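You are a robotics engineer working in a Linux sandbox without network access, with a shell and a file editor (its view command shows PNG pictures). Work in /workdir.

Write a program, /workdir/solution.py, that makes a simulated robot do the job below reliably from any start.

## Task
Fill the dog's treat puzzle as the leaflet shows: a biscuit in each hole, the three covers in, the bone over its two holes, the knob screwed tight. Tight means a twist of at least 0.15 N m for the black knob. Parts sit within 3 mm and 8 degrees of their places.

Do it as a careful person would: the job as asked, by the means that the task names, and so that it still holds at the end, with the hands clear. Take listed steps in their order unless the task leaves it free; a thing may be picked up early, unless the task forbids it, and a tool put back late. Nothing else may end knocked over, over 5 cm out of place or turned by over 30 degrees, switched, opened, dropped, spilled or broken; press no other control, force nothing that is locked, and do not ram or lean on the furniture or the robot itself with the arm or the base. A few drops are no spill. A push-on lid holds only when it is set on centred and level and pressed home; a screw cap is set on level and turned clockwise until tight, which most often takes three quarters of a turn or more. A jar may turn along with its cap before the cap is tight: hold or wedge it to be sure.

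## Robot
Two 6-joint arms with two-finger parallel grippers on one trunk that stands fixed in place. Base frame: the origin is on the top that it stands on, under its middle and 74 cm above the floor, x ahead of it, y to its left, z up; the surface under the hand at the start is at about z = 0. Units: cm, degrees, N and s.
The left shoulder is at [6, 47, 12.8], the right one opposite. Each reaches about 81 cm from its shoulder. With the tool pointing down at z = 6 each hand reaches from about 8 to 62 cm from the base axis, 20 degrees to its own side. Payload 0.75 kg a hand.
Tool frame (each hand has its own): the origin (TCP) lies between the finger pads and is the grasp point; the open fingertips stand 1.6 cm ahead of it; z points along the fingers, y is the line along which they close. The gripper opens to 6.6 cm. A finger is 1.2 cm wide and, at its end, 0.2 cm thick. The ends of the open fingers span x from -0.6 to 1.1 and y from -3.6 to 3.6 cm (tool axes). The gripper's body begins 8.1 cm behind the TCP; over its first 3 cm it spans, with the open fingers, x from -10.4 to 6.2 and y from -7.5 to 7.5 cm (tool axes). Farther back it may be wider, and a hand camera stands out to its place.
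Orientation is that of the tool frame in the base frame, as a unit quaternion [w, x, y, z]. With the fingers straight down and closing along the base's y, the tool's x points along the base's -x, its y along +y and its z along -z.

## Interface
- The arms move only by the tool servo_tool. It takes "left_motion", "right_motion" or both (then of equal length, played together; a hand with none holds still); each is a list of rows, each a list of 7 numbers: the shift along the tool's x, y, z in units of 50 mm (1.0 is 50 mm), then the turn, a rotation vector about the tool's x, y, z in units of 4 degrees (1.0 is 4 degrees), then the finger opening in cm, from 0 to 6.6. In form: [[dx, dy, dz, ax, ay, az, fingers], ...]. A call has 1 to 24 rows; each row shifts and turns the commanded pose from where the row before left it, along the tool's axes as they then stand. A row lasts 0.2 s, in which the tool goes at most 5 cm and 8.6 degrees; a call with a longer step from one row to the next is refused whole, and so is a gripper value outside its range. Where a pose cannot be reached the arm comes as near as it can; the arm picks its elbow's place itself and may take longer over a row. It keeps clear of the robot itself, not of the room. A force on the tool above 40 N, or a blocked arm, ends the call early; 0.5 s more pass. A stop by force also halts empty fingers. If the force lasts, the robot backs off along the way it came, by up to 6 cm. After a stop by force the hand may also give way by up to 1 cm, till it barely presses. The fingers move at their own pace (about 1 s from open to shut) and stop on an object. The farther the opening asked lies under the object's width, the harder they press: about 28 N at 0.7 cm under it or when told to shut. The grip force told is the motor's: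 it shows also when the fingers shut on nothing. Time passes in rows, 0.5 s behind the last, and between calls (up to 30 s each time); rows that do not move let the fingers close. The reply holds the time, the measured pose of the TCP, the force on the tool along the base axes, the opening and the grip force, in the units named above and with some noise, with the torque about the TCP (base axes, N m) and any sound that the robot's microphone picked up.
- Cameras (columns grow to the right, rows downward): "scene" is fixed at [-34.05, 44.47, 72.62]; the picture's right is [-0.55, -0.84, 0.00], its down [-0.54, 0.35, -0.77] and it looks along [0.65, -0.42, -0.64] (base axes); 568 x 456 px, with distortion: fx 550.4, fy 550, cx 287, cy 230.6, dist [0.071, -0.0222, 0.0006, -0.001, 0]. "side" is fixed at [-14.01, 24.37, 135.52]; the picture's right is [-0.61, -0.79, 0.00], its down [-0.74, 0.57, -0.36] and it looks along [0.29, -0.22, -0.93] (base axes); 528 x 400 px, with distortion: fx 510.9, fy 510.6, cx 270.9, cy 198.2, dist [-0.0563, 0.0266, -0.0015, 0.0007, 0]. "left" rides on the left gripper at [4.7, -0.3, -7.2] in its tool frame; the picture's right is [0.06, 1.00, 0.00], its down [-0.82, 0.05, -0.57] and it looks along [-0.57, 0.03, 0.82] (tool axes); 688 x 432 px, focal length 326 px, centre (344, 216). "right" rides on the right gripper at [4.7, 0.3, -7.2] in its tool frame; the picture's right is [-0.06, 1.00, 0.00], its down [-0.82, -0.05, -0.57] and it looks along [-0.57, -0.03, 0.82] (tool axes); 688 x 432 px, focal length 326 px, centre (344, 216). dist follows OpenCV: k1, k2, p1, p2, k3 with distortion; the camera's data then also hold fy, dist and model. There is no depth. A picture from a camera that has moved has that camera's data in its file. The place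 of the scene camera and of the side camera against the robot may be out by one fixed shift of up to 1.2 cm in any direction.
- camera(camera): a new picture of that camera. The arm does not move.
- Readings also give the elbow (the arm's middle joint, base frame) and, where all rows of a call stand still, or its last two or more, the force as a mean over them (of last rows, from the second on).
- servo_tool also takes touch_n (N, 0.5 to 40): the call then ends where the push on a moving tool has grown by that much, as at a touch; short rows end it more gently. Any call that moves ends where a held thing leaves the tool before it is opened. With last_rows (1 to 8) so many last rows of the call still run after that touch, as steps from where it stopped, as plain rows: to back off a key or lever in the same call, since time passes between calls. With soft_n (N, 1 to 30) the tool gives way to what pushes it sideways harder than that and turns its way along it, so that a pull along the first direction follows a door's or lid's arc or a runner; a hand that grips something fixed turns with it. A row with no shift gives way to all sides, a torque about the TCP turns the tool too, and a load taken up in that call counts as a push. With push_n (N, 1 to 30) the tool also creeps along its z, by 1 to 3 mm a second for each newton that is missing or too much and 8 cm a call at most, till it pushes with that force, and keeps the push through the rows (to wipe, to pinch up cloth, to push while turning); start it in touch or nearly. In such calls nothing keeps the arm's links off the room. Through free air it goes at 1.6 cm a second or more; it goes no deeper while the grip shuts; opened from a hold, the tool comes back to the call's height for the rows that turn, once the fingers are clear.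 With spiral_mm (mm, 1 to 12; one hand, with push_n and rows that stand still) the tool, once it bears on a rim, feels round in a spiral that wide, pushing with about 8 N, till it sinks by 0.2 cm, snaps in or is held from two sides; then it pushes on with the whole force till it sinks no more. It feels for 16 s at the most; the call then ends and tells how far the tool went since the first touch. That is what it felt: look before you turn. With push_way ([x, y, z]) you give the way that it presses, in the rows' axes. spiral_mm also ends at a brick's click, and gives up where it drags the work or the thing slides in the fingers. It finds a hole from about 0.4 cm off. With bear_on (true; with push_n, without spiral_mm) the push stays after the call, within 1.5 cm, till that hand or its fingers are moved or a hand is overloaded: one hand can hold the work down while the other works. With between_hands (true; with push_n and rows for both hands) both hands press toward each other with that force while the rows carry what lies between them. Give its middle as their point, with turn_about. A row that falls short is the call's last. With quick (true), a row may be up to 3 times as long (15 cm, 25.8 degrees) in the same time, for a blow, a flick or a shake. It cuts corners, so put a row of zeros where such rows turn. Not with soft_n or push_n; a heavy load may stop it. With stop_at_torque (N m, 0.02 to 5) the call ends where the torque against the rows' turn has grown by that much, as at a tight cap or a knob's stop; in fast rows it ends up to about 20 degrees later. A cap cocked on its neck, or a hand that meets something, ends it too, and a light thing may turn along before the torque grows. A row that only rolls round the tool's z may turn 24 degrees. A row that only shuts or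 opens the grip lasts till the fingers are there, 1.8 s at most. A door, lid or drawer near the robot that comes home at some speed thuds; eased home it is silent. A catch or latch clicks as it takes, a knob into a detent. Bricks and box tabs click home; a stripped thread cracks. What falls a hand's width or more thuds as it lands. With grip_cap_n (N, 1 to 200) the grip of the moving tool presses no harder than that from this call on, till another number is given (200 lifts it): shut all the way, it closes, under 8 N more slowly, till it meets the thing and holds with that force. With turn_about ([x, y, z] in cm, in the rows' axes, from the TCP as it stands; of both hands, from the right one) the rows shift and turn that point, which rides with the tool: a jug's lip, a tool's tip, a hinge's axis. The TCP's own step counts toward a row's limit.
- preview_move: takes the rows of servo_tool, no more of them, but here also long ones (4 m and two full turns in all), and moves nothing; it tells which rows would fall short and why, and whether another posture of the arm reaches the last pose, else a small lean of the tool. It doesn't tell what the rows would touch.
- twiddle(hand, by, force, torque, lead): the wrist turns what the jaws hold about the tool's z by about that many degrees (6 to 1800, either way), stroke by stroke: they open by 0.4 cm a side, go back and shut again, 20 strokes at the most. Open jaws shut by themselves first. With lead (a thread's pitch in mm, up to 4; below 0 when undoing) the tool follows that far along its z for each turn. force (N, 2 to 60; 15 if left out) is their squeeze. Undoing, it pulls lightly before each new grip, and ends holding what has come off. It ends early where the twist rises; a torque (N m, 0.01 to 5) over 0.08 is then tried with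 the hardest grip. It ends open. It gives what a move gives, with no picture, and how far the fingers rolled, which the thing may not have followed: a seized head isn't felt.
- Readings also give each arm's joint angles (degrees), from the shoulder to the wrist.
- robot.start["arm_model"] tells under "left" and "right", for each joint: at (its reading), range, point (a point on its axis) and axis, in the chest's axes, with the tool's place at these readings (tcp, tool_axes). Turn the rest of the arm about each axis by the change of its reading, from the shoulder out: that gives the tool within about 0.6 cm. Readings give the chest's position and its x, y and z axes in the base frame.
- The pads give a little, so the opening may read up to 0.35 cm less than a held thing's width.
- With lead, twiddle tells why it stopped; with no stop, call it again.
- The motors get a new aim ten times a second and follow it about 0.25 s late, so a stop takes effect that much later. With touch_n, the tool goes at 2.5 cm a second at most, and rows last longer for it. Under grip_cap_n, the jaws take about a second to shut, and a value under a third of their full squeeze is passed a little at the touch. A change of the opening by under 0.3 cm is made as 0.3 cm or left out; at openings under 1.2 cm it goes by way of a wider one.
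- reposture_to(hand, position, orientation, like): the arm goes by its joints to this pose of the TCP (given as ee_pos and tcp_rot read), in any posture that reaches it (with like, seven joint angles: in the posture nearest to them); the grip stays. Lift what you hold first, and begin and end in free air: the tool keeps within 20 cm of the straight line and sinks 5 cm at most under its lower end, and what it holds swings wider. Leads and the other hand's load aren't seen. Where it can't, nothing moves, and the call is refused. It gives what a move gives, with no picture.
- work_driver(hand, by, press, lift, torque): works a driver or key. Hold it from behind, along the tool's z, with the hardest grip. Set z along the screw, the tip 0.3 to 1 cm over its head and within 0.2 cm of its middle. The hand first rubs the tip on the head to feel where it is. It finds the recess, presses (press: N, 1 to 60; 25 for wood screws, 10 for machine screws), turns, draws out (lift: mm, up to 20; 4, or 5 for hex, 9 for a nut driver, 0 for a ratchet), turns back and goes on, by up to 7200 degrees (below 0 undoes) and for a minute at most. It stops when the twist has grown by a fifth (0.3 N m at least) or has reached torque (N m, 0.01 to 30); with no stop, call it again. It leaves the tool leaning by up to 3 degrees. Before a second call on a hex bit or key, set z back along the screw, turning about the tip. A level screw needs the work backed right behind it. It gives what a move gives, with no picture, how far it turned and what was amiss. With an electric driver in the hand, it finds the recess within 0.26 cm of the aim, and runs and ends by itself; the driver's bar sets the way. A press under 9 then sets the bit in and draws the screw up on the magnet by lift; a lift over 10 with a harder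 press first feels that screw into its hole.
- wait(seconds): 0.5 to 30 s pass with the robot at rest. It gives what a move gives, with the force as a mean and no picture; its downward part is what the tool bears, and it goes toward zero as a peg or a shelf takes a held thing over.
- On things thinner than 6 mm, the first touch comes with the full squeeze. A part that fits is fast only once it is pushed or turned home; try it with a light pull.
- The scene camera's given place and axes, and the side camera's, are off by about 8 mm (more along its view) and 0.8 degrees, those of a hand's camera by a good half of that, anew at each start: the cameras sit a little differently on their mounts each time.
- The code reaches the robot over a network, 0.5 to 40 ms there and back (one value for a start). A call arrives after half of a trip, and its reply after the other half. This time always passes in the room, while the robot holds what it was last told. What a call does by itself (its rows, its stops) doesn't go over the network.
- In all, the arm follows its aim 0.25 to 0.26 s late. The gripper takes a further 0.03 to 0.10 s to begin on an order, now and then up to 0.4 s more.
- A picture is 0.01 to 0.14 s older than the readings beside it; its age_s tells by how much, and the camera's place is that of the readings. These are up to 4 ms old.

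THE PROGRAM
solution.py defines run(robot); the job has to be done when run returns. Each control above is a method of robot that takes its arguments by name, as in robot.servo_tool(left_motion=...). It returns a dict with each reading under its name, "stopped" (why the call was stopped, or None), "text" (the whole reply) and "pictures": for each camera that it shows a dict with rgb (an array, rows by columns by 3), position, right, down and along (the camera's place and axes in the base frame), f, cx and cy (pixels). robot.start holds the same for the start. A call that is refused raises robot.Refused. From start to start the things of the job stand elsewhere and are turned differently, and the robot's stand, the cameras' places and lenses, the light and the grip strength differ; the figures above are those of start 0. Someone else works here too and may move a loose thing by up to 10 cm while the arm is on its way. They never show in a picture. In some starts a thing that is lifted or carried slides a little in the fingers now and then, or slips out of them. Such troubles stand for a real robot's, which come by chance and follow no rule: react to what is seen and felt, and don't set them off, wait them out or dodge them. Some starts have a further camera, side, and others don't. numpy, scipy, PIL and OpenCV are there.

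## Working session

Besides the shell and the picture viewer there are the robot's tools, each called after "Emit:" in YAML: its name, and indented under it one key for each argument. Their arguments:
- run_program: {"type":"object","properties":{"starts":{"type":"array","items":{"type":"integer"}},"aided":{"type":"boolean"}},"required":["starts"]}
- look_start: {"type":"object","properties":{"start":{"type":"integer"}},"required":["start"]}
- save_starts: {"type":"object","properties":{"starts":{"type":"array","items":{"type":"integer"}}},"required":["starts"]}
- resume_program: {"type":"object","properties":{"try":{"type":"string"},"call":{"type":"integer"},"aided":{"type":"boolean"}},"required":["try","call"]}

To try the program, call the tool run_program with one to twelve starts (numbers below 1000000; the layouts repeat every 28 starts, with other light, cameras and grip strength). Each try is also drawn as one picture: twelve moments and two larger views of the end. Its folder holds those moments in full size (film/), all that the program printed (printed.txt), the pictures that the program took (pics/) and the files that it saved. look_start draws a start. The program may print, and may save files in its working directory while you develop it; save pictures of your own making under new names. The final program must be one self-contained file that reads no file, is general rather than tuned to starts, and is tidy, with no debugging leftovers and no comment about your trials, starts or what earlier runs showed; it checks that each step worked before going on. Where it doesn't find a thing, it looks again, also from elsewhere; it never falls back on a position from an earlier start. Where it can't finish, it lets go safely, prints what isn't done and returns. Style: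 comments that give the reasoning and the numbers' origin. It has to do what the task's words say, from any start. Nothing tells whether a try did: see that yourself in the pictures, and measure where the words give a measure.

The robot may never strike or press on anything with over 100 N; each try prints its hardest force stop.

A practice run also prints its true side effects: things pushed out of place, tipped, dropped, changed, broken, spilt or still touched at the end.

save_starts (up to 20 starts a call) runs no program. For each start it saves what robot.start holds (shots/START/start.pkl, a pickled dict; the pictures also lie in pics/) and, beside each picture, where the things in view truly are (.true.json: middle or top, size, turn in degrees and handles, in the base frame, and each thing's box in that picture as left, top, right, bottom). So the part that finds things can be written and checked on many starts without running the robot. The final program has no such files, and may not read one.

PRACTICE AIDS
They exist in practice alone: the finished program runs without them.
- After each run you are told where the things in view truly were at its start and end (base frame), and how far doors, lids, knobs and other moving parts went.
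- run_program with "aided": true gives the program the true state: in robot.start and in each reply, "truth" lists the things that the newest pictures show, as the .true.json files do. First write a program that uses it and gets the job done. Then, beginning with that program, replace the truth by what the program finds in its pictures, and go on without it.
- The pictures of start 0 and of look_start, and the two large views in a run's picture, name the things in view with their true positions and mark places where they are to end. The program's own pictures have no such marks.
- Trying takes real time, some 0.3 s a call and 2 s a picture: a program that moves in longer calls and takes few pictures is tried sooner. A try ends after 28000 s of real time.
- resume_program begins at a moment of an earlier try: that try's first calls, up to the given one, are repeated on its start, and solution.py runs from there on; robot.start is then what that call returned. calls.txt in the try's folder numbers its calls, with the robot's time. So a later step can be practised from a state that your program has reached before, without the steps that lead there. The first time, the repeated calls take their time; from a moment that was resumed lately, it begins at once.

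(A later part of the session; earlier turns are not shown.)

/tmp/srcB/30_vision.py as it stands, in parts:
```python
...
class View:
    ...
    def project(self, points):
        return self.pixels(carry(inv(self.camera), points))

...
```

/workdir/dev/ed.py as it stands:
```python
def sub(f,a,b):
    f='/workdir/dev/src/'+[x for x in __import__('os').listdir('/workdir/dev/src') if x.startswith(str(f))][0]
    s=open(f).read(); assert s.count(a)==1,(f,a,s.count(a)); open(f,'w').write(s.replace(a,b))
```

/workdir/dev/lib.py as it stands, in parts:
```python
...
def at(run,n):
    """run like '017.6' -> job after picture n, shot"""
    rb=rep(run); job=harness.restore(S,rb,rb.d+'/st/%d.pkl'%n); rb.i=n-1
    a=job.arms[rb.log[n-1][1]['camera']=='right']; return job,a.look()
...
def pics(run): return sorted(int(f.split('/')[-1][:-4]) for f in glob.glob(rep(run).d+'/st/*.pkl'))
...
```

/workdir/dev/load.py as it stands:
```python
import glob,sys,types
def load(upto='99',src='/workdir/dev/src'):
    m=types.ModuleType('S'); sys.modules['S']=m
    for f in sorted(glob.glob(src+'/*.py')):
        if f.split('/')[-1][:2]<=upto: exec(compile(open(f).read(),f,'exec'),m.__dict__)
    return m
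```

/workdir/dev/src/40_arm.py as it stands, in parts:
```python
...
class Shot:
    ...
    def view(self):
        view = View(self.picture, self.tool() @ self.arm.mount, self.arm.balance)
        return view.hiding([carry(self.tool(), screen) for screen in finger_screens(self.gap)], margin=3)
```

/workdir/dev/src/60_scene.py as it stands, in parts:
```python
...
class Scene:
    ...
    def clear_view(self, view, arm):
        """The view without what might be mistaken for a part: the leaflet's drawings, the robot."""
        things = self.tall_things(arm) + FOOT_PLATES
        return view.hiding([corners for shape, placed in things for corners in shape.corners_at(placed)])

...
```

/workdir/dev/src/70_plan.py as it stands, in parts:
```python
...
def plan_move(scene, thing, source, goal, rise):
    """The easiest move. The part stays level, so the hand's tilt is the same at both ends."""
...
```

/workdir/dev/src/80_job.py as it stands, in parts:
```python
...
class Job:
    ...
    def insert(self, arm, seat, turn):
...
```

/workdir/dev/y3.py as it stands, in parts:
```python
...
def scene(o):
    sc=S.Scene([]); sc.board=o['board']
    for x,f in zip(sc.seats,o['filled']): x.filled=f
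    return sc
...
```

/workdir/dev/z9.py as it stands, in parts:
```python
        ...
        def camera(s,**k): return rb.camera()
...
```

```bash
cd /workdir/dev; cp -r src src_v4; cat ed.py; cat lib.py; sed -n 150,290p ../runs/044_start409/calls.txt | cut -c1-150 | head -60; cat ../runs/044_start409/out.txt | head -80
```

```text
def sub(f,a,b):
    f='/workdir/dev/src/'+[x for x in __import__('os').listdir('/workdir/dev/src') if x.startswith(str(f))][0]
    s=open(f).read(); assert s.count(a)==1,(f,a,s.count(a)); open(f,'w').write(s.replace(a,b))
import harness,sys,glob,numpy as np,cv2,functools
from load import load
S=load(); import dbg; from mont import mont
short=lambda x:harness.short(S,x)
@functools.lru_cache(1)
def rep(run): return harness.Replay(glob.glob('/workdir/runs/%s_start%s'%tuple(run.split('.')))[0])
def at(run,n):
    """run like '017.6' -> job after picture n, shot"""
    rb=rep(run); job=harness.restore(S,rb,rb.d+'/st/%d.pkl'%n); rb.i=n-1
    a=job.arms[rb.log[n-1][1]['camera']=='right']; return job,a.look()
def truth(run,n,name): return [(t['centre'],t['yaw'],t['tilt']) for t in rep(run).log[n-1][2].get('truth',[]) if name in t['name']]
def pics(run): return sorted(int(f.split('/')[-1][:-4]) for f in glob.glob(rep(run).d+'/st/*.pkl'))
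def over(run,n,plain=False):
    job,sh=at(run,n); v=sh.view(); sc=job.scene; items=[]
    if sc.board is not None and not plain:
        items=[(S.BOARD,sc.board)]+[(t.kind.shape,t.pose) for t in sc.loose+sc.seated()]
        if job.held is not None: items.append((job.held.kind.shape,sh.tool()@job.hold))
    v.free[:]=1
    return dbg.draw(v,items),'%s #%d'%(run,n)
if __name__=='__main__':
    ims=[over(a.split(':')[0],int(n)) for a in sys.argv[1:] for n in a.split(':')[1].split(',')]
    mont(ims,'/workdir/view/m1.png',2,1 if len(ims)<5 else .85)
150 212.4 s camera
151 216.0 s servo_tool
152 218.8 s servo_tool
153 218.8 s camera
154 220.0 s servo_tool
155 220.0 s camera
156 221.6 s servo_tool
157 222.3 s servo_tool
158 223.1 s servo_tool
159 223.8 s servo_tool
160 224.5 s servo_tool
161 225.8 s servo_tool
162 227.0 s servo_tool
163 228.3 s servo_tool
164 231.2 s servo_tool
165 231.2 s camera
166 232.6 s servo_tool
167 233.5 s servo_tool
168 233.5 s camera
169 234.7 s servo_tool
170 235.4 s servo_tool
171 236.1 s servo_tool
172 236.8 s servo_tool
173 238.4 s servo_tool
174 239.9 s servo_tool
175 241.2 s servo_tool
176 241.2 s camera
177 246.4 s servo_tool
178 249.5 s servo_tool
179 249.6 s camera
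180 252.6 s servo_tool
181 256.4 s servo_tool
182 256.4 s camera
183 260.1 s servo_tool
184 263.4 s servo_tool
185 263.4 s camera
186 266.2 s servo_tool
187 266.2 s camera
188 269.7 s servo_tool
189 273.4 s servo_tool
190 273.5 s camera
191 276.2 s servo_tool
192 276.3 s camera
193 279.5 s servo_tool
194 279.5 s camera
195 283.1 s servo_tool
196 286.6 s servo_tool
197 286.6 s camera
198 290.6 s servo_tool
199 290.6 s camera
200 294.6 s servo_tool
201 299.6 s servo_tool
202 299.6 s camera
203 304.4 s servo_tool
204 307.7 s servo_tool
205 307.7 s camera
206 310.8 s servo_tool
207 314.6 s servo_tool
208 314.6 s camera
209 316.4 s servo_tool
#0 t0 calibrate 
#4    see_leaflet _ -> None [52.03 4.28 0.00|-12.0 0.0] 403
#4    solve  -> [27.56 4.52 3.50|0.5 0.0] n 1 cost 1.4
#6    see_leaflet _ -> None [51.61 2.32 0.00|-12.0 0.0] 744
#6    solve  -> [27.12 4.61 3.50|-0.5 0.0] n 2 cost 1.9
#8    see_leaflet _ -> None [50.88 4.50 0.00|-18.0 0.0] 1107
#8    solve  -> [27.25 4.59 3.50|0.0 0.0] n 3 cost 3.1
#11    see_leaflet _ -> None [50.88 4.50 0.00|-18.0 0.0] 1232
#11    solve  -> [27.19 4.53 3.50|-0.0 0.0] n 4 cost 4.9
#13    see_leaflet _ -> None [48.88 3.92 0.00|-12.0 0.0] 1351
#13    solve  -> [27.19 4.56 3.50|0.0 0.0] n 5 cost 5.2
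#15    see_leaflet _ -> None [48.88 3.92 0.00|-12.0 0.0] 1772
#15    solve  -> [27.20 4.57 3.50|0.0 0.0] n 6 cost 5.7
#17    see_leaflet _ -> None [48.88 3.92 0.00|-12.0 0.0] 2016
#17    solve  -> [27.22 4.55 3.50|0.2 0.0] n 7 cost 7.0
#19    see_leaflet _ -> None [48.88 3.92 0.00|-12.0 0.0] 2014
#19    solve  -> [27.22 4.56 3.50|0.1 0.0] n 8 cost 7.4
#20    fingers 2.50 -> None gap 2.54
#24    see_leaflet _ -> None [48.88 3.92 0.00|-12.0 0.0] 2252
#24    solve  -> [27.95 4.95 3.50|1.1 0.0] n 9 cost 11.8
#26    see_leaflet _ -> None [48.97 2.37 0.00|-9.0 0.0] 2459
#26    solve  -> [28.14 5.07 3.50|1.2 0.0] n 10 cost 15.1
#28    see_leaflet _ -> None [48.97 2.37 0.00|-9.0 0.0] 2577
#28    solve  -> [28.24 5.13 3.50|1.3 0.0] n 11 cost 16.9
#30    see_leaflet _ -> None [49.13 3.36 0.00|-9.0 0.0] 2982
#30    solve  -> [28.29 5.19 3.50|1.2 0.0] n 12 cost 20.5
#32    see_leaflet _ -> None [49.13 3.36 0.00|-9.0 0.0] 3285
#32    solve  -> [28.30 5.20 3.50|1.2 0.0] n 13 cost 21.0
#34    see_leaflet _ -> None [49.13 3.36 0.00|-9.0 0.0] 3285
#34    solve  -> [28.33 5.22 3.50|1.3 0.0] n 14 cost 22.3
#36    see_leaflet _ -> None [49.13 3.36 0.00|-9.0 0.0] 3434
#36    solve  -> [28.32 5.22 3.50|1.2 0.0] n 15 cost 23.2
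#38    see_leaflet _ -> None [49.13 3.36 0.00|-9.0 0.0] 3804
#38    solve  -> [28.37 5.25 3.50|1.2 0.0] n 16 cost 26.7
#39    fingers 2.50 -> None gap 2.54
#40    solve  -> [28.37 5.26 3.50|1.2 0.0] n 16 cost 27.0
#40    see_leaflet _ -> None [49.13 3.36 0.00|-9.0 0.0] 493
#40    see_leaflet _ -> None [49.29 4.34 0.00|-9.0 0.0] 902
#40    see_leaflet _ -> None [49.29 4.34 0.00|-9.0 0.0] 1321
#40    see_leaflet _ -> None [49.29 4.34 0.00|-9.0 0.0] 1465
#40    see_leaflet _ -> None [49.29 4.34 0.00|-9.0 0.0] 1587
#40    see_leaflet _ -> None [49.29 4.34 0.00|-9.0 0.0] 1991
#40    see_leaflet _ -> None [49.29 4.34 0.00|-9.0 0.0] 2217
#40    see_leaflet _ -> None [49.29 4.34 0.00|-9.0 0.0] 2221
#40    see_leaflet _ -> None [49.29 4.34 0.00|-9.0 0.0] 2708
#40    see_leaflet _ -> None [49.29 4.34 0.00|-9.0 0.0] 2930
#40    see_leaflet _ -> None [49.29 4.34 0.00|-9.0 0.0] 3049
#40    see_leaflet _ -> None [49.29 4.34 0.00|-9.0 0.0] 3455
#40    see_leaflet _ -> None [49.29 4.34 0.00|-9.0 0.0] 3745
#40    see_leaflet _ -> None [49.29 4.34 0.00|-9.0 0.0] 3745
#40    see_leaflet _ -> None [49.29 4.34 0.00|-9.0 0.0] 3888
#40    see_leaflet _ -> None [49.29 4.34 0.00|-9.0 0.0] 4264
#40    new bone [35.93 27.54 -0.10|79.9 0.0]
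#40    new biscuit [51.63 33.86 -0.08|0.0 0.0]
#40    new biscuit [44.08 30.95 -0.07|0.0 0.0]
#40    new biscuit [39.60 39.36 -0.14|0.0 0.0]
#40    new round cover [35.77 -19.63 -0.10|0.0 0.0]
#40    new knob [49.78 -30.83 -0.03|-0.0 0.0]
#40    new biscuit [9.11 23.96 -0.08|0.0 0.0]
#40    new biscuit [20.43 28.26 -0.07|-0.0 0.0]
#40   plan_fetch biscuit under the round cover -> (biscuit[39.54 39.21 -0.04|0.0 0.0] move(2.0 left tilt 0 turn 290)[19.26 0.87 1.05|1.2 0.0] True) cpu 0.7
#40 t81 take L biscuit[39.54 39.21 -0.04|0.0 0.0] [0.30 -0.05 2.44|0.0 180.0]
#43    sight L biscuit[39.54 39.21 -0.04|0.0 0.0] 2.00 -> None 
#45    sight L biscuit[39.34 39.50 -0.08|0.0 0.0] 0.80 -> None 
#46    settle [39.35 39.48  1.53] 0.15 0.30 [0.3  0.   1.39] -> True 1 calls miss [0.08 0.08 0.07]
#47    settle [39.35 39.48  1.03] 0.08 0.10 [0.3  0.   1.39] -> True 1 calls miss [ 0.01  0.05 -0.  ]
#48    fingers 0 12 -> None gap 2.24
#50 t100 put_in L biscuit under the round cover _
#50 t100  line_up L biscuit under the round cover _
#52     measure_hold _ -> True hold [0.25 0.01 2.35] axis [ -0.13   0.1  -57.3 ] at [19.87 1.12 8.41|-68.2 1.6] [([19.7, 1.3, 9.2], 97.0, 2)]
#52     track_board _ -> True [28.45 5.13 3.49|1.2 0.2]
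#55     settle [19.34  0.74  4.22] 0.10 0.20 [0.25 0.01 2.35] -> True 2 calls miss [-0.07  0.04 -0.06]
#56     measure_hold _ -> True hold [0.27 0.01 2.29] axis [  0.19   0.12 -57.3 ] at [19.41 0.72 4.34|-68.7 0.4] [([19.2, 0.9, 5.0], 96.0, 0)]
#56     track_board _ -> True [28.45 5.10 3.54|1.2 0.2]
#57     settle [19.33  0.71  2.98] 0.10 0.12 [0.27 0.01 2.29] -> True 1 calls miss [-0.08 -0.   -0.05]
#59     lower L [0.27 0.01 2.29] [19.33  0.71  2.53] -> True 2 calls miss [-0.04 -0.07  0.08] F [ 1.6 -2.5  2.6]
#59     settle [19.33  0.71  2.53] 0.10 0.30 [0.27 0.01 2.29] -> True 0 calls miss [-0.04 -0.07  0.08]
#59    insert L biscuit under the round cover _ -> True 
#60    fingers 2.90 -> None gap 2.87
#63    track_board _ -> True [28.45 5.13 3.47|1.2 0.1]
```

```bash
cd /workdir/dev; awk -F'[# ]' '$2>=176 && $2<=275' ../runs/044_start409/out.txt | cut -c1-170 | head -70; grep -c "search" ../runs/04[124]_start*/out.txt
```

```text
#176     track_board _ -> True [28.38 5.24 3.50|0.9 0.1]
#176     seat_miss _ round cover -> fit[-0.02 0.03 0.20|-0.0 1.8] s0.83 n90 
#176    check_seat _ round cover -> True 
#176 t241 search square cover [28.38  5.24  3.5 ]
#179    track_board _ -> True [28.21 5.29 3.48|1.2 0.0]
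#182    track_board _ -> True [28.27 5.18 3.47|1.1 0.0]
#185    track_board _ -> True [28.27 5.33 3.57|1.2 0.1]
#185    new triangle cover [18.17 -18.77 0.04|-6.4 0.0]
#187    track_board _ -> True [28.19 5.17 3.54|1.2 0.2]
#190    track_board _ -> True [28.31 5.27 3.48|1.1 0.1]
#192    track_board _ -> True [28.33 5.18 3.46|1.0 0.1]
#194    track_board _ -> True [28.30 5.23 3.55|1.2 0.1]
#197    track_board _ -> True [28.39 5.44 3.52|1.1 0.0]
#199    track_board _ -> True [28.28 5.14 3.44|1.2 0.2]
#202    track_board _ -> True [28.41 5.20 3.44|1.1 0.0]
#205    track_board _ -> True [28.36 5.48 3.51|1.1 0.0]
#208    track_board _ -> True [28.32 5.23 3.52|1.1 0.1]
#210    track_board _ -> True [28.29 5.25 3.58|1.2 0.1]
#213    track_board _ -> False [28.41 5.52 3.55|0.9 0.1]
#215    track_board _ -> False [28.35 5.54 3.54|1.0 0.1]
#218    track_board _ -> True [28.42 5.19 3.41|1.1 0.0]
#220    track_board _ -> True [28.31 5.16 3.60|1.2 0.1]
#222    track_board _ -> True [28.36 5.22 3.48|1.2 0.0]
#225    track_board _ -> False [28.32 5.41 3.50|1.3 0.1]
#228    track_board _ -> True [28.28 5.25 3.56|1.2 0.1]
#231    track_board _ -> True [28.29 5.06 3.52|1.4 0.1]
#234    track_board _ -> True [28.30 5.23 3.58|1.1 0.1]
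#237    track_board _ -> False [28.30 5.23 3.58|1.1 0.1]
#239    track_board _ -> False [28.30 5.23 3.58|1.1 0.1]
#242    track_board _ -> True [28.29 5.22 3.52|1.2 0.0]
#245    track_board _ -> True [28.32 5.11 3.45|1.0 0.0]
#248    track_board _ -> False [28.32 5.11 3.45|1.0 0.0]
#251    track_board _ -> False [28.28 5.23 3.51|1.2 0.0]
#254    track_board _ -> False [28.28 5.23 3.51|1.2 0.0]
#256    track_board _ -> True [27.92 5.38 3.36|1.0 0.1]
#259    track_board _ -> False [27.92 5.38 3.36|1.0 0.1]
#262    track_board _ -> True [28.38 5.22 3.40|1.0 0.2]
#265    track_board _ -> False [28.38 5.22 3.40|1.0 0.2]
#268    track_board _ -> True [28.38 5.15 3.49|1.0 0.0]
#271    track_board _ -> True [28.09 5.15 3.44|1.1 0.1]
#271    new square cover [32.97 -38.50 -0.01|36.2 0.0]
#271   plan_fetch square cover -> (square cover[32.97 -38.50 -0.01|36.2 0.0] move(0.0 right tilt 0 turn 90)[28.17 0.95 2.65|1.1 0.1] True) cpu 0.0
#271 t452 take R square cover[32.97 -38.50 -0.01|36.2 0.0] [0.28 -0.10 3.49|0.0 180.0]
#273    sight R square cover[32.97 -38.50 -0.01|36.2 0.0] 2.00 -> None 
#275    sight R square cover[33.07 -38.47 0.07|36.0 0.0] 0.80 -> None 
../runs/041_start320/out.txt:1
../runs/041_start322/out.txt:1
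../runs/041_start323/out.txt:1
../runs/041_start324/out.txt:1
../runs/041_start325/out.txt:1
../runs/041_start326/out.txt:1
../runs/041_start327/out.txt:1
../runs/041_start331/out.txt:0
../runs/041_start333/out.txt:1
../runs/041_start335/out.txt:2
../runs/042_start336/out.txt:1
../runs/042_start337/out.txt:1
../runs/042_start338/out.txt:0
../runs/042_start339/out.txt:0
../runs/042_start340/out.txt:1
../runs/042_start341/out.txt:2
../runs/042_start342/out.txt:1
../runs/042_start343/out.txt:2
../runs/042_start344/out.txt:2
../runs/042_start345/out.txt:0
../runs/042_start346/out.txt:0
../runs/042_start347/out.txt:0
../runs/044_start409/out.txt:1
```

```bash
cd /workdir/dev; cat > /tmp/e1.py <<'E'
import sys; sys.path.insert(0,'/workdir/dev')
from lib import *
run='044.409'
for n in pics(run):
    if n>272 or n<176: continue
    job,sh=at(run,n); v=sh.view(); sc=job.scene
    p=np.array([[33,-38.5,0.8]]); px=v.project(p)[0]
    cv=sc.clear_view(v,sh.arm)
    inside=0<=px[0]<688 and 0<=px[1]<432
    print(n,sh.arm.side,np.round(v.camera[:3,3]),np.round(px),inside and cv.free[int(px[1]),int(px[0])],'unseen',sc.unseen.sum(),'of',len(sc.unseen))
E
OMP_NUM_THREADS=1 python /tmp/e1.py
```

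```text
176 right [17. -3. 19.] [-4782. -5723.] False unseen 1327 of 2249
179 left [21. 23. 34.] [198. 370.] 1.0 unseen 1316 of 2249
182 right [ 19. -16.  34.] [ -12. -282.] False unseen 1299 of 2249
185 left [32. 18. 33.] [ 76. 316.] 0.0 unseen 1293 of 2249
187 left [15. 24. 34.] [294. 381.] 1.0 unseen 1278 of 2249
190 right [ 33. -16.  32.] [-170. -809.] False unseen 1247 of 2249
192 right [ 15. -14.  34.] [-105. -394.] False unseen 1245 of 2249
194 right [ 39. -16.  32.] [ -212. -1148.] False unseen 1231 of 2249
197 left [37. 18. 29.] [  6. 181.] 1.0 unseen 1227 of 2249
199 left [ 8. 19. 34.] [427. 370.] 1.0 unseen 1178 of 2249
202 right [  6. -13.  34.] [-289. -671.] False unseen 1145 of 2249
205 left [41. 19. 31.] [-84. 194.] False unseen 1141 of 2249
208 right [ 37. -16.  29.] [-2458. -5956.] False unseen 1129 of 2249
210 right [ 41. -17.  32.] [ -167. -1246.] False unseen 1110 of 2249
213 left [39. 19. 29.] [-65. 163.] False unseen 1101 of 2249
215 left [44. 21. 32.] [-155.  152.] False unseen 1096 of 2249
218 right [  2. -18.  32.] [-1111. -1708.] False unseen 1083 of 2249
220 right [ 41. -18.  28.] [ -5170. -14154.] False unseen 1081 of 2249
222 right [  0. -20.  32.] [-1477. -2155.] False unseen 1072 of 2249
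225 left [45. 24. 32.] [-239.  118.] False unseen 1063 of 2249
228 right [ 42. -21.  32.] [  -4. -912.] False unseen 1049 of 2249
231 left [ 0. 23. 29.] [565. 258.] 0.0 unseen 1039 of 2249
234 right [ 41. -22.  29.] [ -715. -2856.] False unseen 1030 of 2249
237 left [43. 21. 29.] [-166.  116.] False unseen 1021 of 2249
239 left [46. 25. 32.] [-285.   94.] False unseen 1018 of 2249
242 right [ 42. -20.  29.] [-1564. -5441.] False unseen 1008 of 2249
245 right [ -2. -19.  34.] [-439. -889.] False unseen 991 of 2249
248 left [47. 27. 31.] [-345.   75.] False unseen 980 of 2249
251 right [ 46. -22.  31.] [    4. -1204.] False unseen 969 of 2249
254 left [44. 28. 29.] [-362.   61.] False unseen 959 of 2249
256 left [18. 47. 34.] [552. 406.] 0.0 unseen 924 of 2249
259 right [ 43. -24.  29.] [ -501. -3020.] False unseen 921 of 2249
262 right [ -1. -20.  29.] [-31752. -40056.] False unseen 907 of 2249
265 left [45. 28. 29.] [-390.   26.] False unseen 904 of 2249
268 right [ -2. -23.  32.] [-1440. -2154.] False unseen 894 of 2249
271 right [ 21. -45.  34.] [274. 117.] 1.0 unseen 706 of 2249
```

```bash
cd /workdir/dev; cat src/00_header.py; python - <<'E'
from ed import sub
sub(70,'''            # A tilted hand sees less of the board and is less exact, which matters most on the stud.
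            base = (tilt / (8 if kind is KNOB else 11)) ** 2 * (1 if tilt > 0 else 1.5)
''','''            base = (tilt / 11) ** 2 * (1 if tilt > 0 else 1.5)  # a tilted hand sees less of the board
''')
sub(70,'''    return plan_move(scene, thing, source, scene.board @ seat.local, (lowest, highest))
''','''    move = plan_move(scene, thing, source, scene.board @ seat.local, (lowest, highest))
    move.cost *= 2.5 if seat.kind is KNOB else 1  # a stretched arm is less exact, which matters most on the stud
    return move
''')
sub(80,'''                first = spots[np.argmin(norm(spots[:, :2] - near[:2], axis=1))]
''','''                # A wide patch goes before specks up to 30 cm nearer, which mostly lie behind something.
                company = (norm(spots[:, None] - spots, axis=2) < 8).sum(1)  # 45 at the most
                first = spots[np.argmin(norm(spots[:, :2] - near[:2], axis=1) - 30 * company / 45)]
''')
E
python -c "
import numpy as np
g=np.stack(np.meshgrid(np.arange(-10,11,2.),np.arange(-10,11,2.)),-1).reshape(-1,2); print((np.linalg.norm(g,axis=1)<8).sum())"
cat summ.py; cat src/40_arm.py
```

```text
"""Fills the dog's treat puzzle: five biscuits, three covers, the bone, and the knob screwed tight.

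The parts have about a millimetre of play in their seats, while the arms' readings are off by
several. So the program
 1. calibrates both arms and their hand cameras on pictures of the board and of the fingers,
 2. finds each part by fitting the edges of its known shape to a picture, afresh before each grip,
 3. measures the held part and the board in one picture, and sets the part in by short shifts,
    feeling for the rim,
 4. screws the knob down stroke by stroke, until the wrist reads well over the asked twist.
Each step is checked in a picture. One that went wrong is tried afresh from what can be seen then.
"""

45
import sys,glob,re
for d in sorted(glob.glob('/workdir/runs/%s_start*'%sys.argv[1]),key=lambda d:int(d.split('start')[1])):
    print('==',d.split('/')[-1])
    L=open(d+'/out.txt').read().split('\n')
    for i,l in enumerate(L):
        if re.search(r'SETBACK|^   ! |Error|^exit|^calls|^twist|^idle|^Not|^Done|^Giving|examine|find_lost|search|lower.*False|check_seat.*False|set_aside|put_down',l) and 'torque grew' not in l: print(re.sub(r' +',' ',l.split(" ['")[0])[:170])
# ---------------------------------------------------------------------------
# Moving an arm exactly, although its joints are soft and their readings are off.
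# ---------------------------------------------------------------------------


class Setback(Exception):
    """A step did not work out; it is tried afresh from what can be seen then."""


class Stuck(Exception):
    """The job cannot be finished."""


def camera_pose(picture):
    left, _, right = np.linalg.svd(np.c_[picture["right"], picture["down"], picture["along"]])
    return pose(left @ right, picture["position"])


def steps_between(first, second, length=3.0, turn=6.0):
    """Poses on the straight way, the second included; 3 cm and 6 degrees fit in a row."""
    step = step_between(first, second)
    count = int(np.ceil(max(norm(step[:3]) / length, norm(step[3:]) / turn, 1e-6)))
    return [nudged(first, step * k / count) for k in range(1, count)] + [second]


class Arm:
    """One arm. Poses given to and by it are true ones: calibration is applied inside.

    A joint only follows once its aim is ahead by more than its friction band, so its lag
    (aim less reading) is middle + PLAY or middle - PLAY after moving up or down. The middle
    depends on the load and is kept up to date from every move.
    """

    # Half widths of the bands in degrees, a little under those of slow sweeps to and fro:
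    # falling short is put right by the next step, while overshooting would hunt.
    PLAY = np.array([0.24, 0.7, 0.45, 0.1, 0.1, 0.25])

    def __init__(self, robot, side):
        self.robot, self.side = robot, side
        self.signs = np.array([-1, 1, 1, -1, 1, -1]) if side == "left" else np.ones(6)  # of the joints' readings
        self.offsets = np.zeros(6)
        self.middle = np.zeros(6)
        self.opening = OPEN
        self.shunned = []  # poses at which the present step has failed
        self._read(robot.start)
        self.aim = self.read_pose
        self.given_mount = inv(self.read_pose) @ camera_pose(robot.start["pictures"][side])
        self.mount = self.given_mount
        self.balance = white_balance(robot.start["pictures"][side])

    def _read(self, reply):
        w, x, y, z = reply[self.side + "_tcp_rot"]
        self.read_pose = pose(Rotation.from_quat([x, y, z, w]).as_matrix(), reply[self.side + "_ee_pos"])
        # The joints are read to 0.1 degrees, the TCP's place to 0.1 mm. The third reading is always 0.
        q = np.delete(reply[self.side + "_joint angles"], 2) * self.signs
        rates = point_rates(self.side, q)
        miss = self.read_pose[:3, 3] - forward(self.side, q)[:3, 3]
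        self.q = q + rates.T @ np.linalg.solve(rates @ rates.T + 0.04 * np.eye(3), miss)
        self.force = np.array(reply[self.side + "_force"])
        self.gap = reply[self.side + "_finger_gap"]
        self.torque = np.array(reply[self.side + "_wrist_torque"])

    @property
    def tool(self):
        return forward(self.side, self.q + self.offsets)

    def joints_for(self, tool, spare=1.0):
        """The readings at which the hand truly has this pose; None if that is out of reach.
        spare scales the margins, which plans need to be wider than the moves that follow them."""
        q = backward(self.side, tool)
        if q is None:
            return None
        q = q - self.offsets
        # The elbow is straight at 11 degrees and the wrist at 0; close to that the arm gets inexact.
        bent = q[2] > 11 + 13 * spare and q[4] > 12 * spare
        return q if bent and (q > JOINT_LOW + 5 * spare).all() and (q < JOINT_HIGH - 5 * spare).all() else None

    def play(self, aims, rest=0, learn=True, **options):
        """Sends the aims (poses as the motors read them) as rows, and then rest still rows.
        learn: the load on the joints is a lasting one, so that their lag is worth keeping."""
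        rows, last = [], self.aim
        for aim in aims:
            for between in steps_between(last, aim, 4.8, 8.2):
                step = step_between(last, between)
                rows.append((between, [*map(float, step / (5, 5, 5, 4, 4, 4)), self.opening]))
                last = between
        rows += [(last, [0.0] * 6 + [self.opening])] * rest
        before = self.q
        for first in range(0, len(rows), 24):
            chunk = rows[first:first + 24]
            try:
                reply = self.robot.servo_tool(**{self.side + "_motion": [row for _, row in chunk]}, **options)
            except self.robot.Refused as refusal:
                raise Setback(f"the {self.side} arm refused to move: {refusal}") from None
            self.aim = chunk[-1][0]
            if self.took(reply):
                return reply
        if learn:
            self._learn_lag(before)
        return reply

    def took(self, reply):
        """Takes in a reply. True if the call ended early: the robot then aims where it stands."""
        self._read(reply)
        early = bool(reply["stopped"]) or "out of reach" in reply["text"] or "now the measured" in reply["text"]
        if early:
            self.aim = self.read_pose
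        return early

    def _learn_lag(self, before):
        aimed = backward(self.side, self.aim)
        if aimed is None:
            return
        lag, change = aimed - self.q, self.q - before
        edge = lag - np.sign(change) * self.PLAY
        middle = np.where((abs(change) > 0.25) & (self.PLAY > 0.2), edge, self.middle)
        self.middle = np.clip(np.clip(middle, lag - self.PLAY, lag + self.PLAY), -2, 2)

    def _must(self, aims, rest=0, **options):
        """True if all was played, False after a stop at the asked torque; other stops are setbacks."""
        last = aims[-1] if aims else self.aim
        reply = self.play(aims, rest, **options)
        if "torque grew" in (reply["stopped"] or ""):
            return False
        if reply["stopped"] or self.aim is not last:
            raise Setback(f"the {self.side} arm was stopped: {reply['stopped'] or 'out of reach'}")
        return True

    def follow(self, tools, rest=0, **options):
        """Goes through true poses, each joint aimed ahead by its lag."""
        aims, q = [], self.q
        for tool in tools:
            goal = self.joints_for(tool, spare=0.3)
            if goal is None:
                raise Setback(f"a pose is out of the {self.side} arm's reach")
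            aims.append(forward(self.side, goal + self.middle + self.PLAY * np.clip((goal - q) / 0.3, -1, 1)))
            q = goal
        return self._must(aims, rest, **options)

    def bend_elbow(self):
        """An elbow that is about straight could give either way as the hand draws in.
        Swinging the fingers inwards about the wrist decides it for the right way."""
        if self.q[2] < 18:
            swing = np.array([0, -0.5, 1, 0, 0, 0])
            self._must([forward(self.side, self.q + bend * swing) for bend in range(6, 31, 6)])

    def straight(self, tool, length=2.0, rest=0):
        self.follow(steps_between(self.tool, tool, length), rest)

    def shift_to(self, *places):
        """Takes the TCP through places by shifts alone: rows that turn add about 1 mm of scatter."""
        aim, q, aims, goals = self.aim, self.q, [], [self.tool[:3, 3]]
        for place in places:
            goals += list(np.linspace(goals[-1], place, int(np.ceil(norm(place - goals[-1]) / 0.6 + 1e-6)) + 1)[1:])
        for goal in goals[1:]:
            for _ in range(80):  # the aim is drawn on, by half steps, until the joints would have followed
                aimed = backward(self.side, aim)
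                if aimed is None:  # at the very end of the reach it takes turns to stay inside it
                    self.follow([pose(self.tool[:3, :3], goal) for goal in goals[1:]])
                    return
                after = np.clip(q, aimed - self.middle - self.PLAY, aimed - self.middle + self.PLAY)
                short = goal - forward(self.side, after + self.offsets)[:3, 3]
                if norm(short) < 0.01:
                    break
                aim = moved(aim, 0.5 * short)
            aims.append(aim)
            q = after
        self._must(aims)

    def settle(self, place, sideways=0.06, upward=0.1, point=(0, 0, 0), tries=7):
        """Shifts until the point of the tool is at the place. False if it does not get there."""
        for attempt in range(tries + 1):
            short = place - carry(self.tool, point)
            if norm(short[:2]) < sideways and abs(short[2]) < upward:
                return True
            if attempt < tries:
                self.shift_to(self.tool[:3, 3] + short)
        return False

    def fingers(self, opening, squeeze=None):
        self.opening = float(opening)
        self._must([], 2, learn=False, **({} if squeeze is None else {"grip_cap_n": float(squeeze)}))

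    def look(self):
        """The arm is at rest, so its last readings hold. The camera's place as given with the
        picture is not used: it is off by a shift that does not turn with the hand."""
        return Shot(self, self.robot.camera(camera=self.side)["pictures"][self.side], self.q, self.gap)


class Shot:
    """A picture with the readings that go with it, to be viewed under the latest calibration."""

    def __init__(self, arm, picture, q, gap):
        self.arm, self.picture, self.q, self.gap = arm, picture, q, gap

    def tool(self):
        return forward(self.arm.side, self.q + self.arm.offsets)

    def view(self):
        view = View(self.picture, self.tool() @ self.arm.mount, self.arm.balance)
        return view.hiding([carry(self.tool(), screen) for screen in finger_screens(self.gap)], margin=3)
```

```bash
cd /workdir/dev; diff -r src_v4 src; head -5 ../solution.py
```

```text
diff -r src_v4/70_plan.py src/70_plan.py
114,115c114
<             # A tilted hand sees less of the board and is less exact, which matters most on the stud.
<             base = (tilt / (8 if kind is KNOB else 11)) ** 2 * (1 if tilt > 0 else 1.5)
---
>             base = (tilt / 11) ** 2 * (1 if tilt > 0 else 1.5)  # a tilted hand sees less of the board
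165c164,166
<     return plan_move(scene, thing, source, scene.board @ seat.local, (lowest, highest))
---
>     move = plan_move(scene, thing, source, scene.board @ seat.local, (lowest, highest))
>     move.cost *= 2.5 if seat.kind is KNOB else 1  # a stretched arm is less exact, which matters most on the stud
>     return move
diff -r src_v4/80_job.py src/80_job.py
133c133,135
<                 first = spots[np.argmin(norm(spots[:, :2] - near[:2], axis=1))]
---
>                 # A wide patch goes before specks up to 30 cm nearer, which mostly lie behind something.
>                 company = (norm(spots[:, None] - spots, axis=2) < 8).sum(1)  # 45 at the most
>                 first = spots[np.argmin(norm(spots[:, :2] - near[:2], axis=1) - 30 * company / 45)]
import sys
sys.path.insert(0,'/workdir/dev')
import harness
def run(robot): harness.main(robot)
```

Emit:
run_program:
  starts: [409,320,322,325,406,412]
  aided: true

```text
start 409: the program ran to its end; ended at 808 s after 489 calls; force stops 0; side effects: none; picture: runs/045_start409/film.png
truly, at the start (base frame, cm): treat puzzle board middle [28.3, 5.4, 3.2], turned 1.0 degrees; round dog biscuit middle [51.5, 34.0, 0.8], turned -86.0 degrees; round dog biscuit middle [9.0, 24.0, 0.8], turned -180.0 degrees; round dog biscuit middle [44.0, 31.0, 0.8], turned 50.0 degrees; round dog biscuit middle [20.3, 28.4, 0.8], turned 98.0 degrees; round dog biscuit middle [39.4, 39.5, 0.8], turned 165.0 degrees; round cover middle [35.7, -19.3, 1.7], turned -77.0 degrees; square cover middle [33.2, -38.4, 1.7], turned -54.0 degrees; triangle cover middle [17.8, -18.8, 1.7], turned 114.0 degrees; wooden bone middle [35.9, 27.6, 0.8], turned -100.0 degrees; black knob middle [49.9, -30.7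, 1.1], turned 32.0 degrees; leaflet middle [58.6, 2.8, 13.3], turned -99.0 degrees
truly, at the end (base frame, cm): treat puzzle board middle [28.2, 5.4, 3.2], turned 1.0 degrees; round dog biscuit middle [28.3, 1.3, 1.8], turned -153.0 degrees; round dog biscuit middle [37.5, 0.8, 1.8], turned -159.0 degrees; round dog biscuit middle [23.4, 10.3, 1.8], turned 3.0 degrees; round dog biscuit middle [32.9, 10.6, 1.8], turned 98.0 degrees; round dog biscuit middle [19.2, 1.0, 1.8], turned 95.0 degrees; round cover middle [19.1, 1.0, 4.4], turned -46.0 degrees; square cover middle [28.4, 1.2, 4.4], turned 1.0 degrees; triangle cover middle [37.2, 0.6, 4.4], turned 122.0 degrees; wooden bone middle [28.1, 10.5, 4.3], turned 2.0 degrees; black knob middle [28.1, 10.4, 6.1], turned 64.0 degrees

start 320: the program ran to its end; ended at 757 s after 500 calls; force stops 0; side effects: none; picture: runs/045_start320/film.png
truly, at the start (base frame, cm): treat puzzle board middle [34.9, 6.6, 3.2], turned -96.0 degrees; round dog biscuit middle [8.2, 14.2, 0.8], turned -141.0 degrees; round dog biscuit middle [13.7, 19.1, 0.8], turned -125.0 degrees; round dog biscuit middle [35.6, 29.9, 0.8], turned 30.0 degrees; round dog biscuit middle [27.0, 26.7, 0.8], turned -63.0 degrees; round dog biscuit middle [10.3, 33.3, 0.8], turned -178.0 degrees; round cover middle [6.5, -10.3, 1.7], turned -77.0 degrees; square cover middle [34.2, -31.0, 1.7], turned 89.0 degrees; triangle cover middle [16.3, -6.9, 1.7], turned -92.0 degrees; wooden bone middle [39.1, 50.8, 0.8], turned 73.0 degrees; black knob middle [45.4, -25.4, 1.1], turned 55.0 degrees; leaflet middle [59.0, 6.3, 13.3], turned -88.0 degrees
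truly, at the end (base frame, cm): treat puzzle board middle [34.9, 6.7, 3.2], turned -96.0 degrees; round dog biscuit middle [29.1, -2.0, 1.8], turned -144.0 degrees; round dog biscuit middle [30.7, 7.1, 1.8], turned -112.0 degrees; round dog biscuit middle [39.3, 1.5, 1.8], turned -80.0 degrees; round dog biscuit middle [40.4, 10.8, 1.8], turned -148.0 degrees; round cover middle [31.5, 16.3, 4.4], turned -42.0 degrees; square cover middle [30.7, 7.1, 4.4], turned 84.0 degrees; triangle cover middle [29.6, -2.1, 4.4], turned -96.0 degrees; wooden bone middle [39.9, 6.2, 4.3], turned -96.0 degrees; black knob middle [39.8, 6.2, 6.1], turned -31.0 degrees; leaflet middle [59.0, 6.3, 13.3], turned -88.0 degrees

start 322: the program ran to its end; ended at 700 s after 445 calls; force stops 0; side effects: none; picture: runs/045_start322/film.png
truly, at the start (base frame, cm): treat puzzle board middle [25.3, 12.3, 3.2], turned -92.0 degrees; round dog biscuit middle [18.2, 44.9, 0.8], turned -94.0 degrees; round dog biscuit middle [16.9, 39.7, 0.8], turned 126.0 degrees; round dog biscuit middle [6.0, 19.8, 0.8], turned -153.0 degrees; round dog biscuit middle [12.6, 32.4, 0.8], turned -23.0 degrees; round dog biscuit middle [21.5, 33.0, 0.8], turned -85.0 degrees; round cover middle [10.5, 13.1, 1.7], turned 176.0 degrees; square cover middle [24.4, -24.4, 1.7], turned 12.0 degrees; triangle cover middle [29.2, -13.7, 1.7], turned -51.0 degrees; wooden bone middle [24.8, 44.4, 0.8], turned -90.0 degrees; black knob middle [5.8, -25.3, 1.1], turned -6.0 degrees
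truly, at the end (base frame, cm): treat puzzle board middle [25.1, 12.7, 3.2], turned -91.0 degrees; round dog biscuit middle [30.3, 17.6, 1.8], turned -132.0 degrees; round dog biscuit middle [30.0, 8.0, 1.8], turned 107.0 degrees; round dog biscuit middle [20.3, 3.6, 1.8], turned -132.0 degrees; round dog biscuit middle [21.1, 21.9, 1.8], turned -12.0 degrees; round dog biscuit middle [20.9, 12.8, 1.8], turned -104.0 degrees; round cover middle [21.0, 21.9, 4.4], turned -165.0 degrees; square cover middle [20.9, 12.7, 4.4], turned -1.0 degrees; triangle cover middle [20.0, 3.9, 4.4], turned 29.0 degrees; wooden bone middle [30.1, 12.7, 4.3], turned -91.0 degrees; black knob middle [30.1, 12.6, 6.1], turned -149.0 degrees; leaflet middle [56.1, 13.4, 13.3], turned -88.0 degrees

start 325: the program ran to its end; ended at 707 s after 457 calls; force stops 0; side effects: none; picture: runs/045_start325/film.png
truly, at the start (base frame, cm): treat puzzle board middle [28.3, 5.4, 3.2], turned 1.0 degrees; round dog biscuit middle [51.5, 34.0, 0.8], turned -86.0 degrees; round dog biscuit middle [9.0, 24.0, 0.8], turned -180.0 degrees; round dog biscuit middle [44.0, 31.0, 0.8], turned 50.0 degrees; round dog biscuit middle [20.3, 28.4, 0.8], turned 98.0 degrees; round dog biscuit middle [39.4, 39.5, 0.8], turned 165.0 degrees; round cover middle [35.7, -19.3, 1.7], turned -77.0 degrees; square cover middle [33.2, -38.4, 1.7], turned -54.0 degrees; triangle cover middle [17.8, -18.8, 1.7], turned 114.0 degrees; wooden bone middle [35.9, 27.6, 0.8], turned -100.0 degrees; black knob middle [49.9, -30.7, 1.1], turned 32.0 degrees; leaflet middle [58.6, 2.8, 13.3], turned -99.0 degrees
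truly, at the end (base frame, cm): treat puzzle board middle [28.2, 5.4, 3.2], turned 2.0 degrees; round dog biscuit middle [32.9, 10.6, 1.8], turned -149.0 degrees; round dog biscuit middle [37.5, 1.0, 1.8], turned 14.0 degrees; round dog biscuit middle [23.2, 10.3, 1.8], turned 78.0 degrees; round dog biscuit middle [19.1, 1.1, 1.8], turned 95.0 degrees; round cover middle [19.1, 1.0, 4.4], turned -47.0 degrees; square cover middle [28.3, 1.3, 4.4], turned 2.0 degrees; triangle cover middle [37.2, 0.6, 4.4], turned 123.0 degrees; wooden bone middle [28.1, 10.4, 4.3], turned 2.0 degrees; black knob middle [28.1, 10.4, 6.1], turned 64.0 degrees

start 406: the program ran to its end; ended at 1285 s after 783 calls; force stops 0; side effects: none; picture: runs/045_start406/film.png
truly, at the start (base frame, cm): treat puzzle board middle [25.3, 12.3, 3.2], turned -92.0 degrees; round dog biscuit middle [18.2, 44.9, 0.8], turned -94.0 degrees; round dog biscuit middle [16.9, 39.7, 0.8], turned 126.0 degrees; round dog biscuit middle [6.0, 19.8, 0.8], turned -153.0 degrees; round dog biscuit middle [12.6, 32.4, 0.8], turned -23.0 degrees; round dog biscuit middle [21.5, 33.0, 0.8], turned -85.0 degrees; round cover middle [10.5, 13.1, 1.7], turned 176.0 degrees; square cover middle [24.4, -24.4, 1.7], turned 12.0 degrees; triangle cover middle [29.2, -13.7, 1.7], turned -51.0 degrees; wooden bone middle [24.8, 44.4, 0.8], turned -90.0 degrees; black knob middle [5.8, -25.3, 1.1], turned -6.0 degrees
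truly, at the end (base frame, cm): treat puzzle board middle [25.3, 12.3, 3.2], turned -92.0 degrees; round dog biscuit middle [30.2, 7.3, 1.8], turned -142.0 degrees; round dog biscuit middle [30.5, 16.8, 1.8], turned 141.0 degrees; round dog biscuit middle [20.1, 3.3, 1.8], turned -128.0 degrees; round dog biscuit middle [21.5, 21.5, 1.8], turned -13.0 degrees; round dog biscuit middle [21.1, 12.5, 1.8], turned -104.0 degrees; round cover middle [21.4, 21.7, 4.4], turned -166.0 degrees; square cover middle [21.0, 12.5, 4.4], turned -2.0 degrees; triangle cover middle [20.6, 3.2, 4.4], turned -92.0 degrees; wooden bone middle [30.3, 12.2, 4.3], turned -92.0 degrees; black knob middle [30.3, 12.2, 6.1], turned -151.0 degrees; leaflet middle [56.1, 13.4, 13.3], turned -88.0 degrees

start 412: the program ran to its end; ended at 628 s after 410 calls; force stops 0; side effects: none; picture: runs/045_start412/film.png
truly, at the start (base frame, cm): treat puzzle board middle [32.2, 3.7, 3.2], turned -93.0 degrees; round dog biscuit middle [12.2, 3.6, 0.8], turned -42.0 degrees; round dog biscuit middle [38.4, 26.0, 0.8], turned -39.0 degrees; round dog biscuit middle [47.8, 23.2, 0.8], turned -75.0 degrees; round dog biscuit middle [13.0, 25.2, 0.8], turned 57.0 degrees; round dog biscuit middle [32.0, 25.1, 0.8], turned -114.0 degrees; round cover middle [45.0, -19.5, 1.7], turned -54.0 degrees; square cover middle [30.9, -34.7, 1.7], turned 76.0 degrees; triangle cover middle [21.8, -26.7, 1.7], turned -26.0 degrees; wooden bone middle [34.0, 44.8, 0.8], turned -44.0 degrees; black knob middle [15.5, -6.9, 1.1], turned 54.0 degrees; leaflet middle [64.2, 10.4, 13.3], turned -87.0 degrees
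truly, at the end (base frame, cm): treat puzzle board middle [32.2, 3.8, 3.2], turned -93.0 degrees; round dog biscuit middle [26.8, -5.1, 1.8], turned 10.0 degrees; round dog biscuit middle [37.0, -1.2, 1.8], turned -115.0 degrees; round dog biscuit middle [37.4, 8.3, 1.8], turned 71.0 degrees; round cover middle [28.4, 13.2, 4.4], turned -27.0 degrees; square cover middle [28.0, 4.0, 4.4], turned 87.0 degrees; triangle cover middle [26.6, -4.7, 4.4], turned 27.0 degrees; wooden bone middle [37.2, 3.4, 4.3], turned -93.0 degrees; black knob middle [37.2, 3.5, 6.1], turned 59.0 degrees; leaflet middle [64.2, 10.4, 13.3], turned -87.0 degrees
```

```bash
cd /workdir/dev; python summ.py 045
```

```text
== 045_start320
#115 SETBACK in sight: the biscuit is not where it was
#259 t316 search bone [35.19 6.7 3.5 ]
#348 SETBACK in sight: the knob is not where it was
#348 t464 find_lost 
#348 t464 search knob [43.29 -8.06 -0.02]
#350 t468 examine knob [ 46.62 -24.98 0.8 ] 0
#362 t482 put_down R [10.00 1.00 0.00|-20.0 0.0]
Done: all parts sit in their places and the knob is tight.
calls 500 pics 109 wall 1048 cpu 58
== 045_start322
#273 t344 search knob [25.06 12.26 3.49]
#310 t417 put_down R [10.00 1.00 0.00|-60.0 0.0]
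Done: all parts sit in their places and the knob is tight.
calls 445 pics 94 wall 997 cpu 54
== 045_start325
#195 t260 search square cover [28.44 5.28 3.49]
Done: all parts sit in their places and the knob is tight.
calls 457 pics 97 wall 997 cpu 51
== 045_start406
#121 t180 find_lost 
#121 t180 search biscuit [18.04 44.69 -0.01]
#125 t211 examine biscuit [17.79 44.96 0.8 ] 0
#125 t211 examine biscuit [16.92 39.68 0.8 ] 0
#129 SETBACK in take: there is no room to grip the biscuit this way
#131 SETBACK in take: there is no room to grip the biscuit this way
#154 t306 find_lost 
#154 t306 search biscuit [17.88 44.96 -0.08]
#156 t332 examine biscuit [18.12 44.89 0.8 ] 0
#185 t408 examine biscuit [30.31 23.6 4.3 ] 0
#187 t411 examine biscuit [29.54 1.87 4.3 ] 0
#220 t478 examine biscuit [31.03 7.19 4.3 ] 0
#236 t516 examine biscuit [28.44 6.34 4.3 ] 0
 ! call 255 servo_tool None ["right hand out of reach, approached as far as the arm can: row 21 (row 21: the arm would meet the robot's body; short by 1.2 cm and 2.0 degr
#273 t594 examine biscuit [20.01 4.15 4.3 ] 0
#276 t603 examine biscuit [21.01 22.05 4.3 ] 0
#307 t656 search biscuit [25.04 12.01 3.5 ]
#310 t664 examine biscuit [18.36 43.89 0.8 ] 60
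#430 lower R [1. 0. 3.83] [20.89 12.44 2.64] -> False 30 calls miss [-0.04 -0.22 -1.74] F [-0.5 0.5 -1.6]
#484 lower R [1.01 0.01 3.84] [20.9 12.42 2.61] -> False 30 calls miss [-0.1 -0.4 -0.88] F [ 3.4 13.1 -0.8]
#530 lower R [1.03 0. 3.83] [20.91 12.42 2.65] -> False 30 calls miss [-0.02 -0.16 -0.71] F [ 0.6 6.1 -0.6]
#531 SETBACK in put_in: the square cover does not go in
#533 t870 set_aside R
#533 t870 put_down R [12.00 13.00 0.00|0.0 0.0]
#642 t1000 put_down R [10.00 1.00 0.00|-60.0 0.0]
Done: all parts sit in their places and the knob is tight.
calls 783 pics 165 wall 1824 cpu 208
== 045_start409
#190 t258 search square cover [28.37 5.28 3.51]
Done: all parts sit in their places and the knob is tight.
calls 489 pics 113 wall 1114 cpu 52
== 045_start412
#193 t266 search square cover [31.89 3.93 3.55]
Done: all parts sit in their places and the knob is tight.
calls 410 pics 83 wall 919 cpu 46
```

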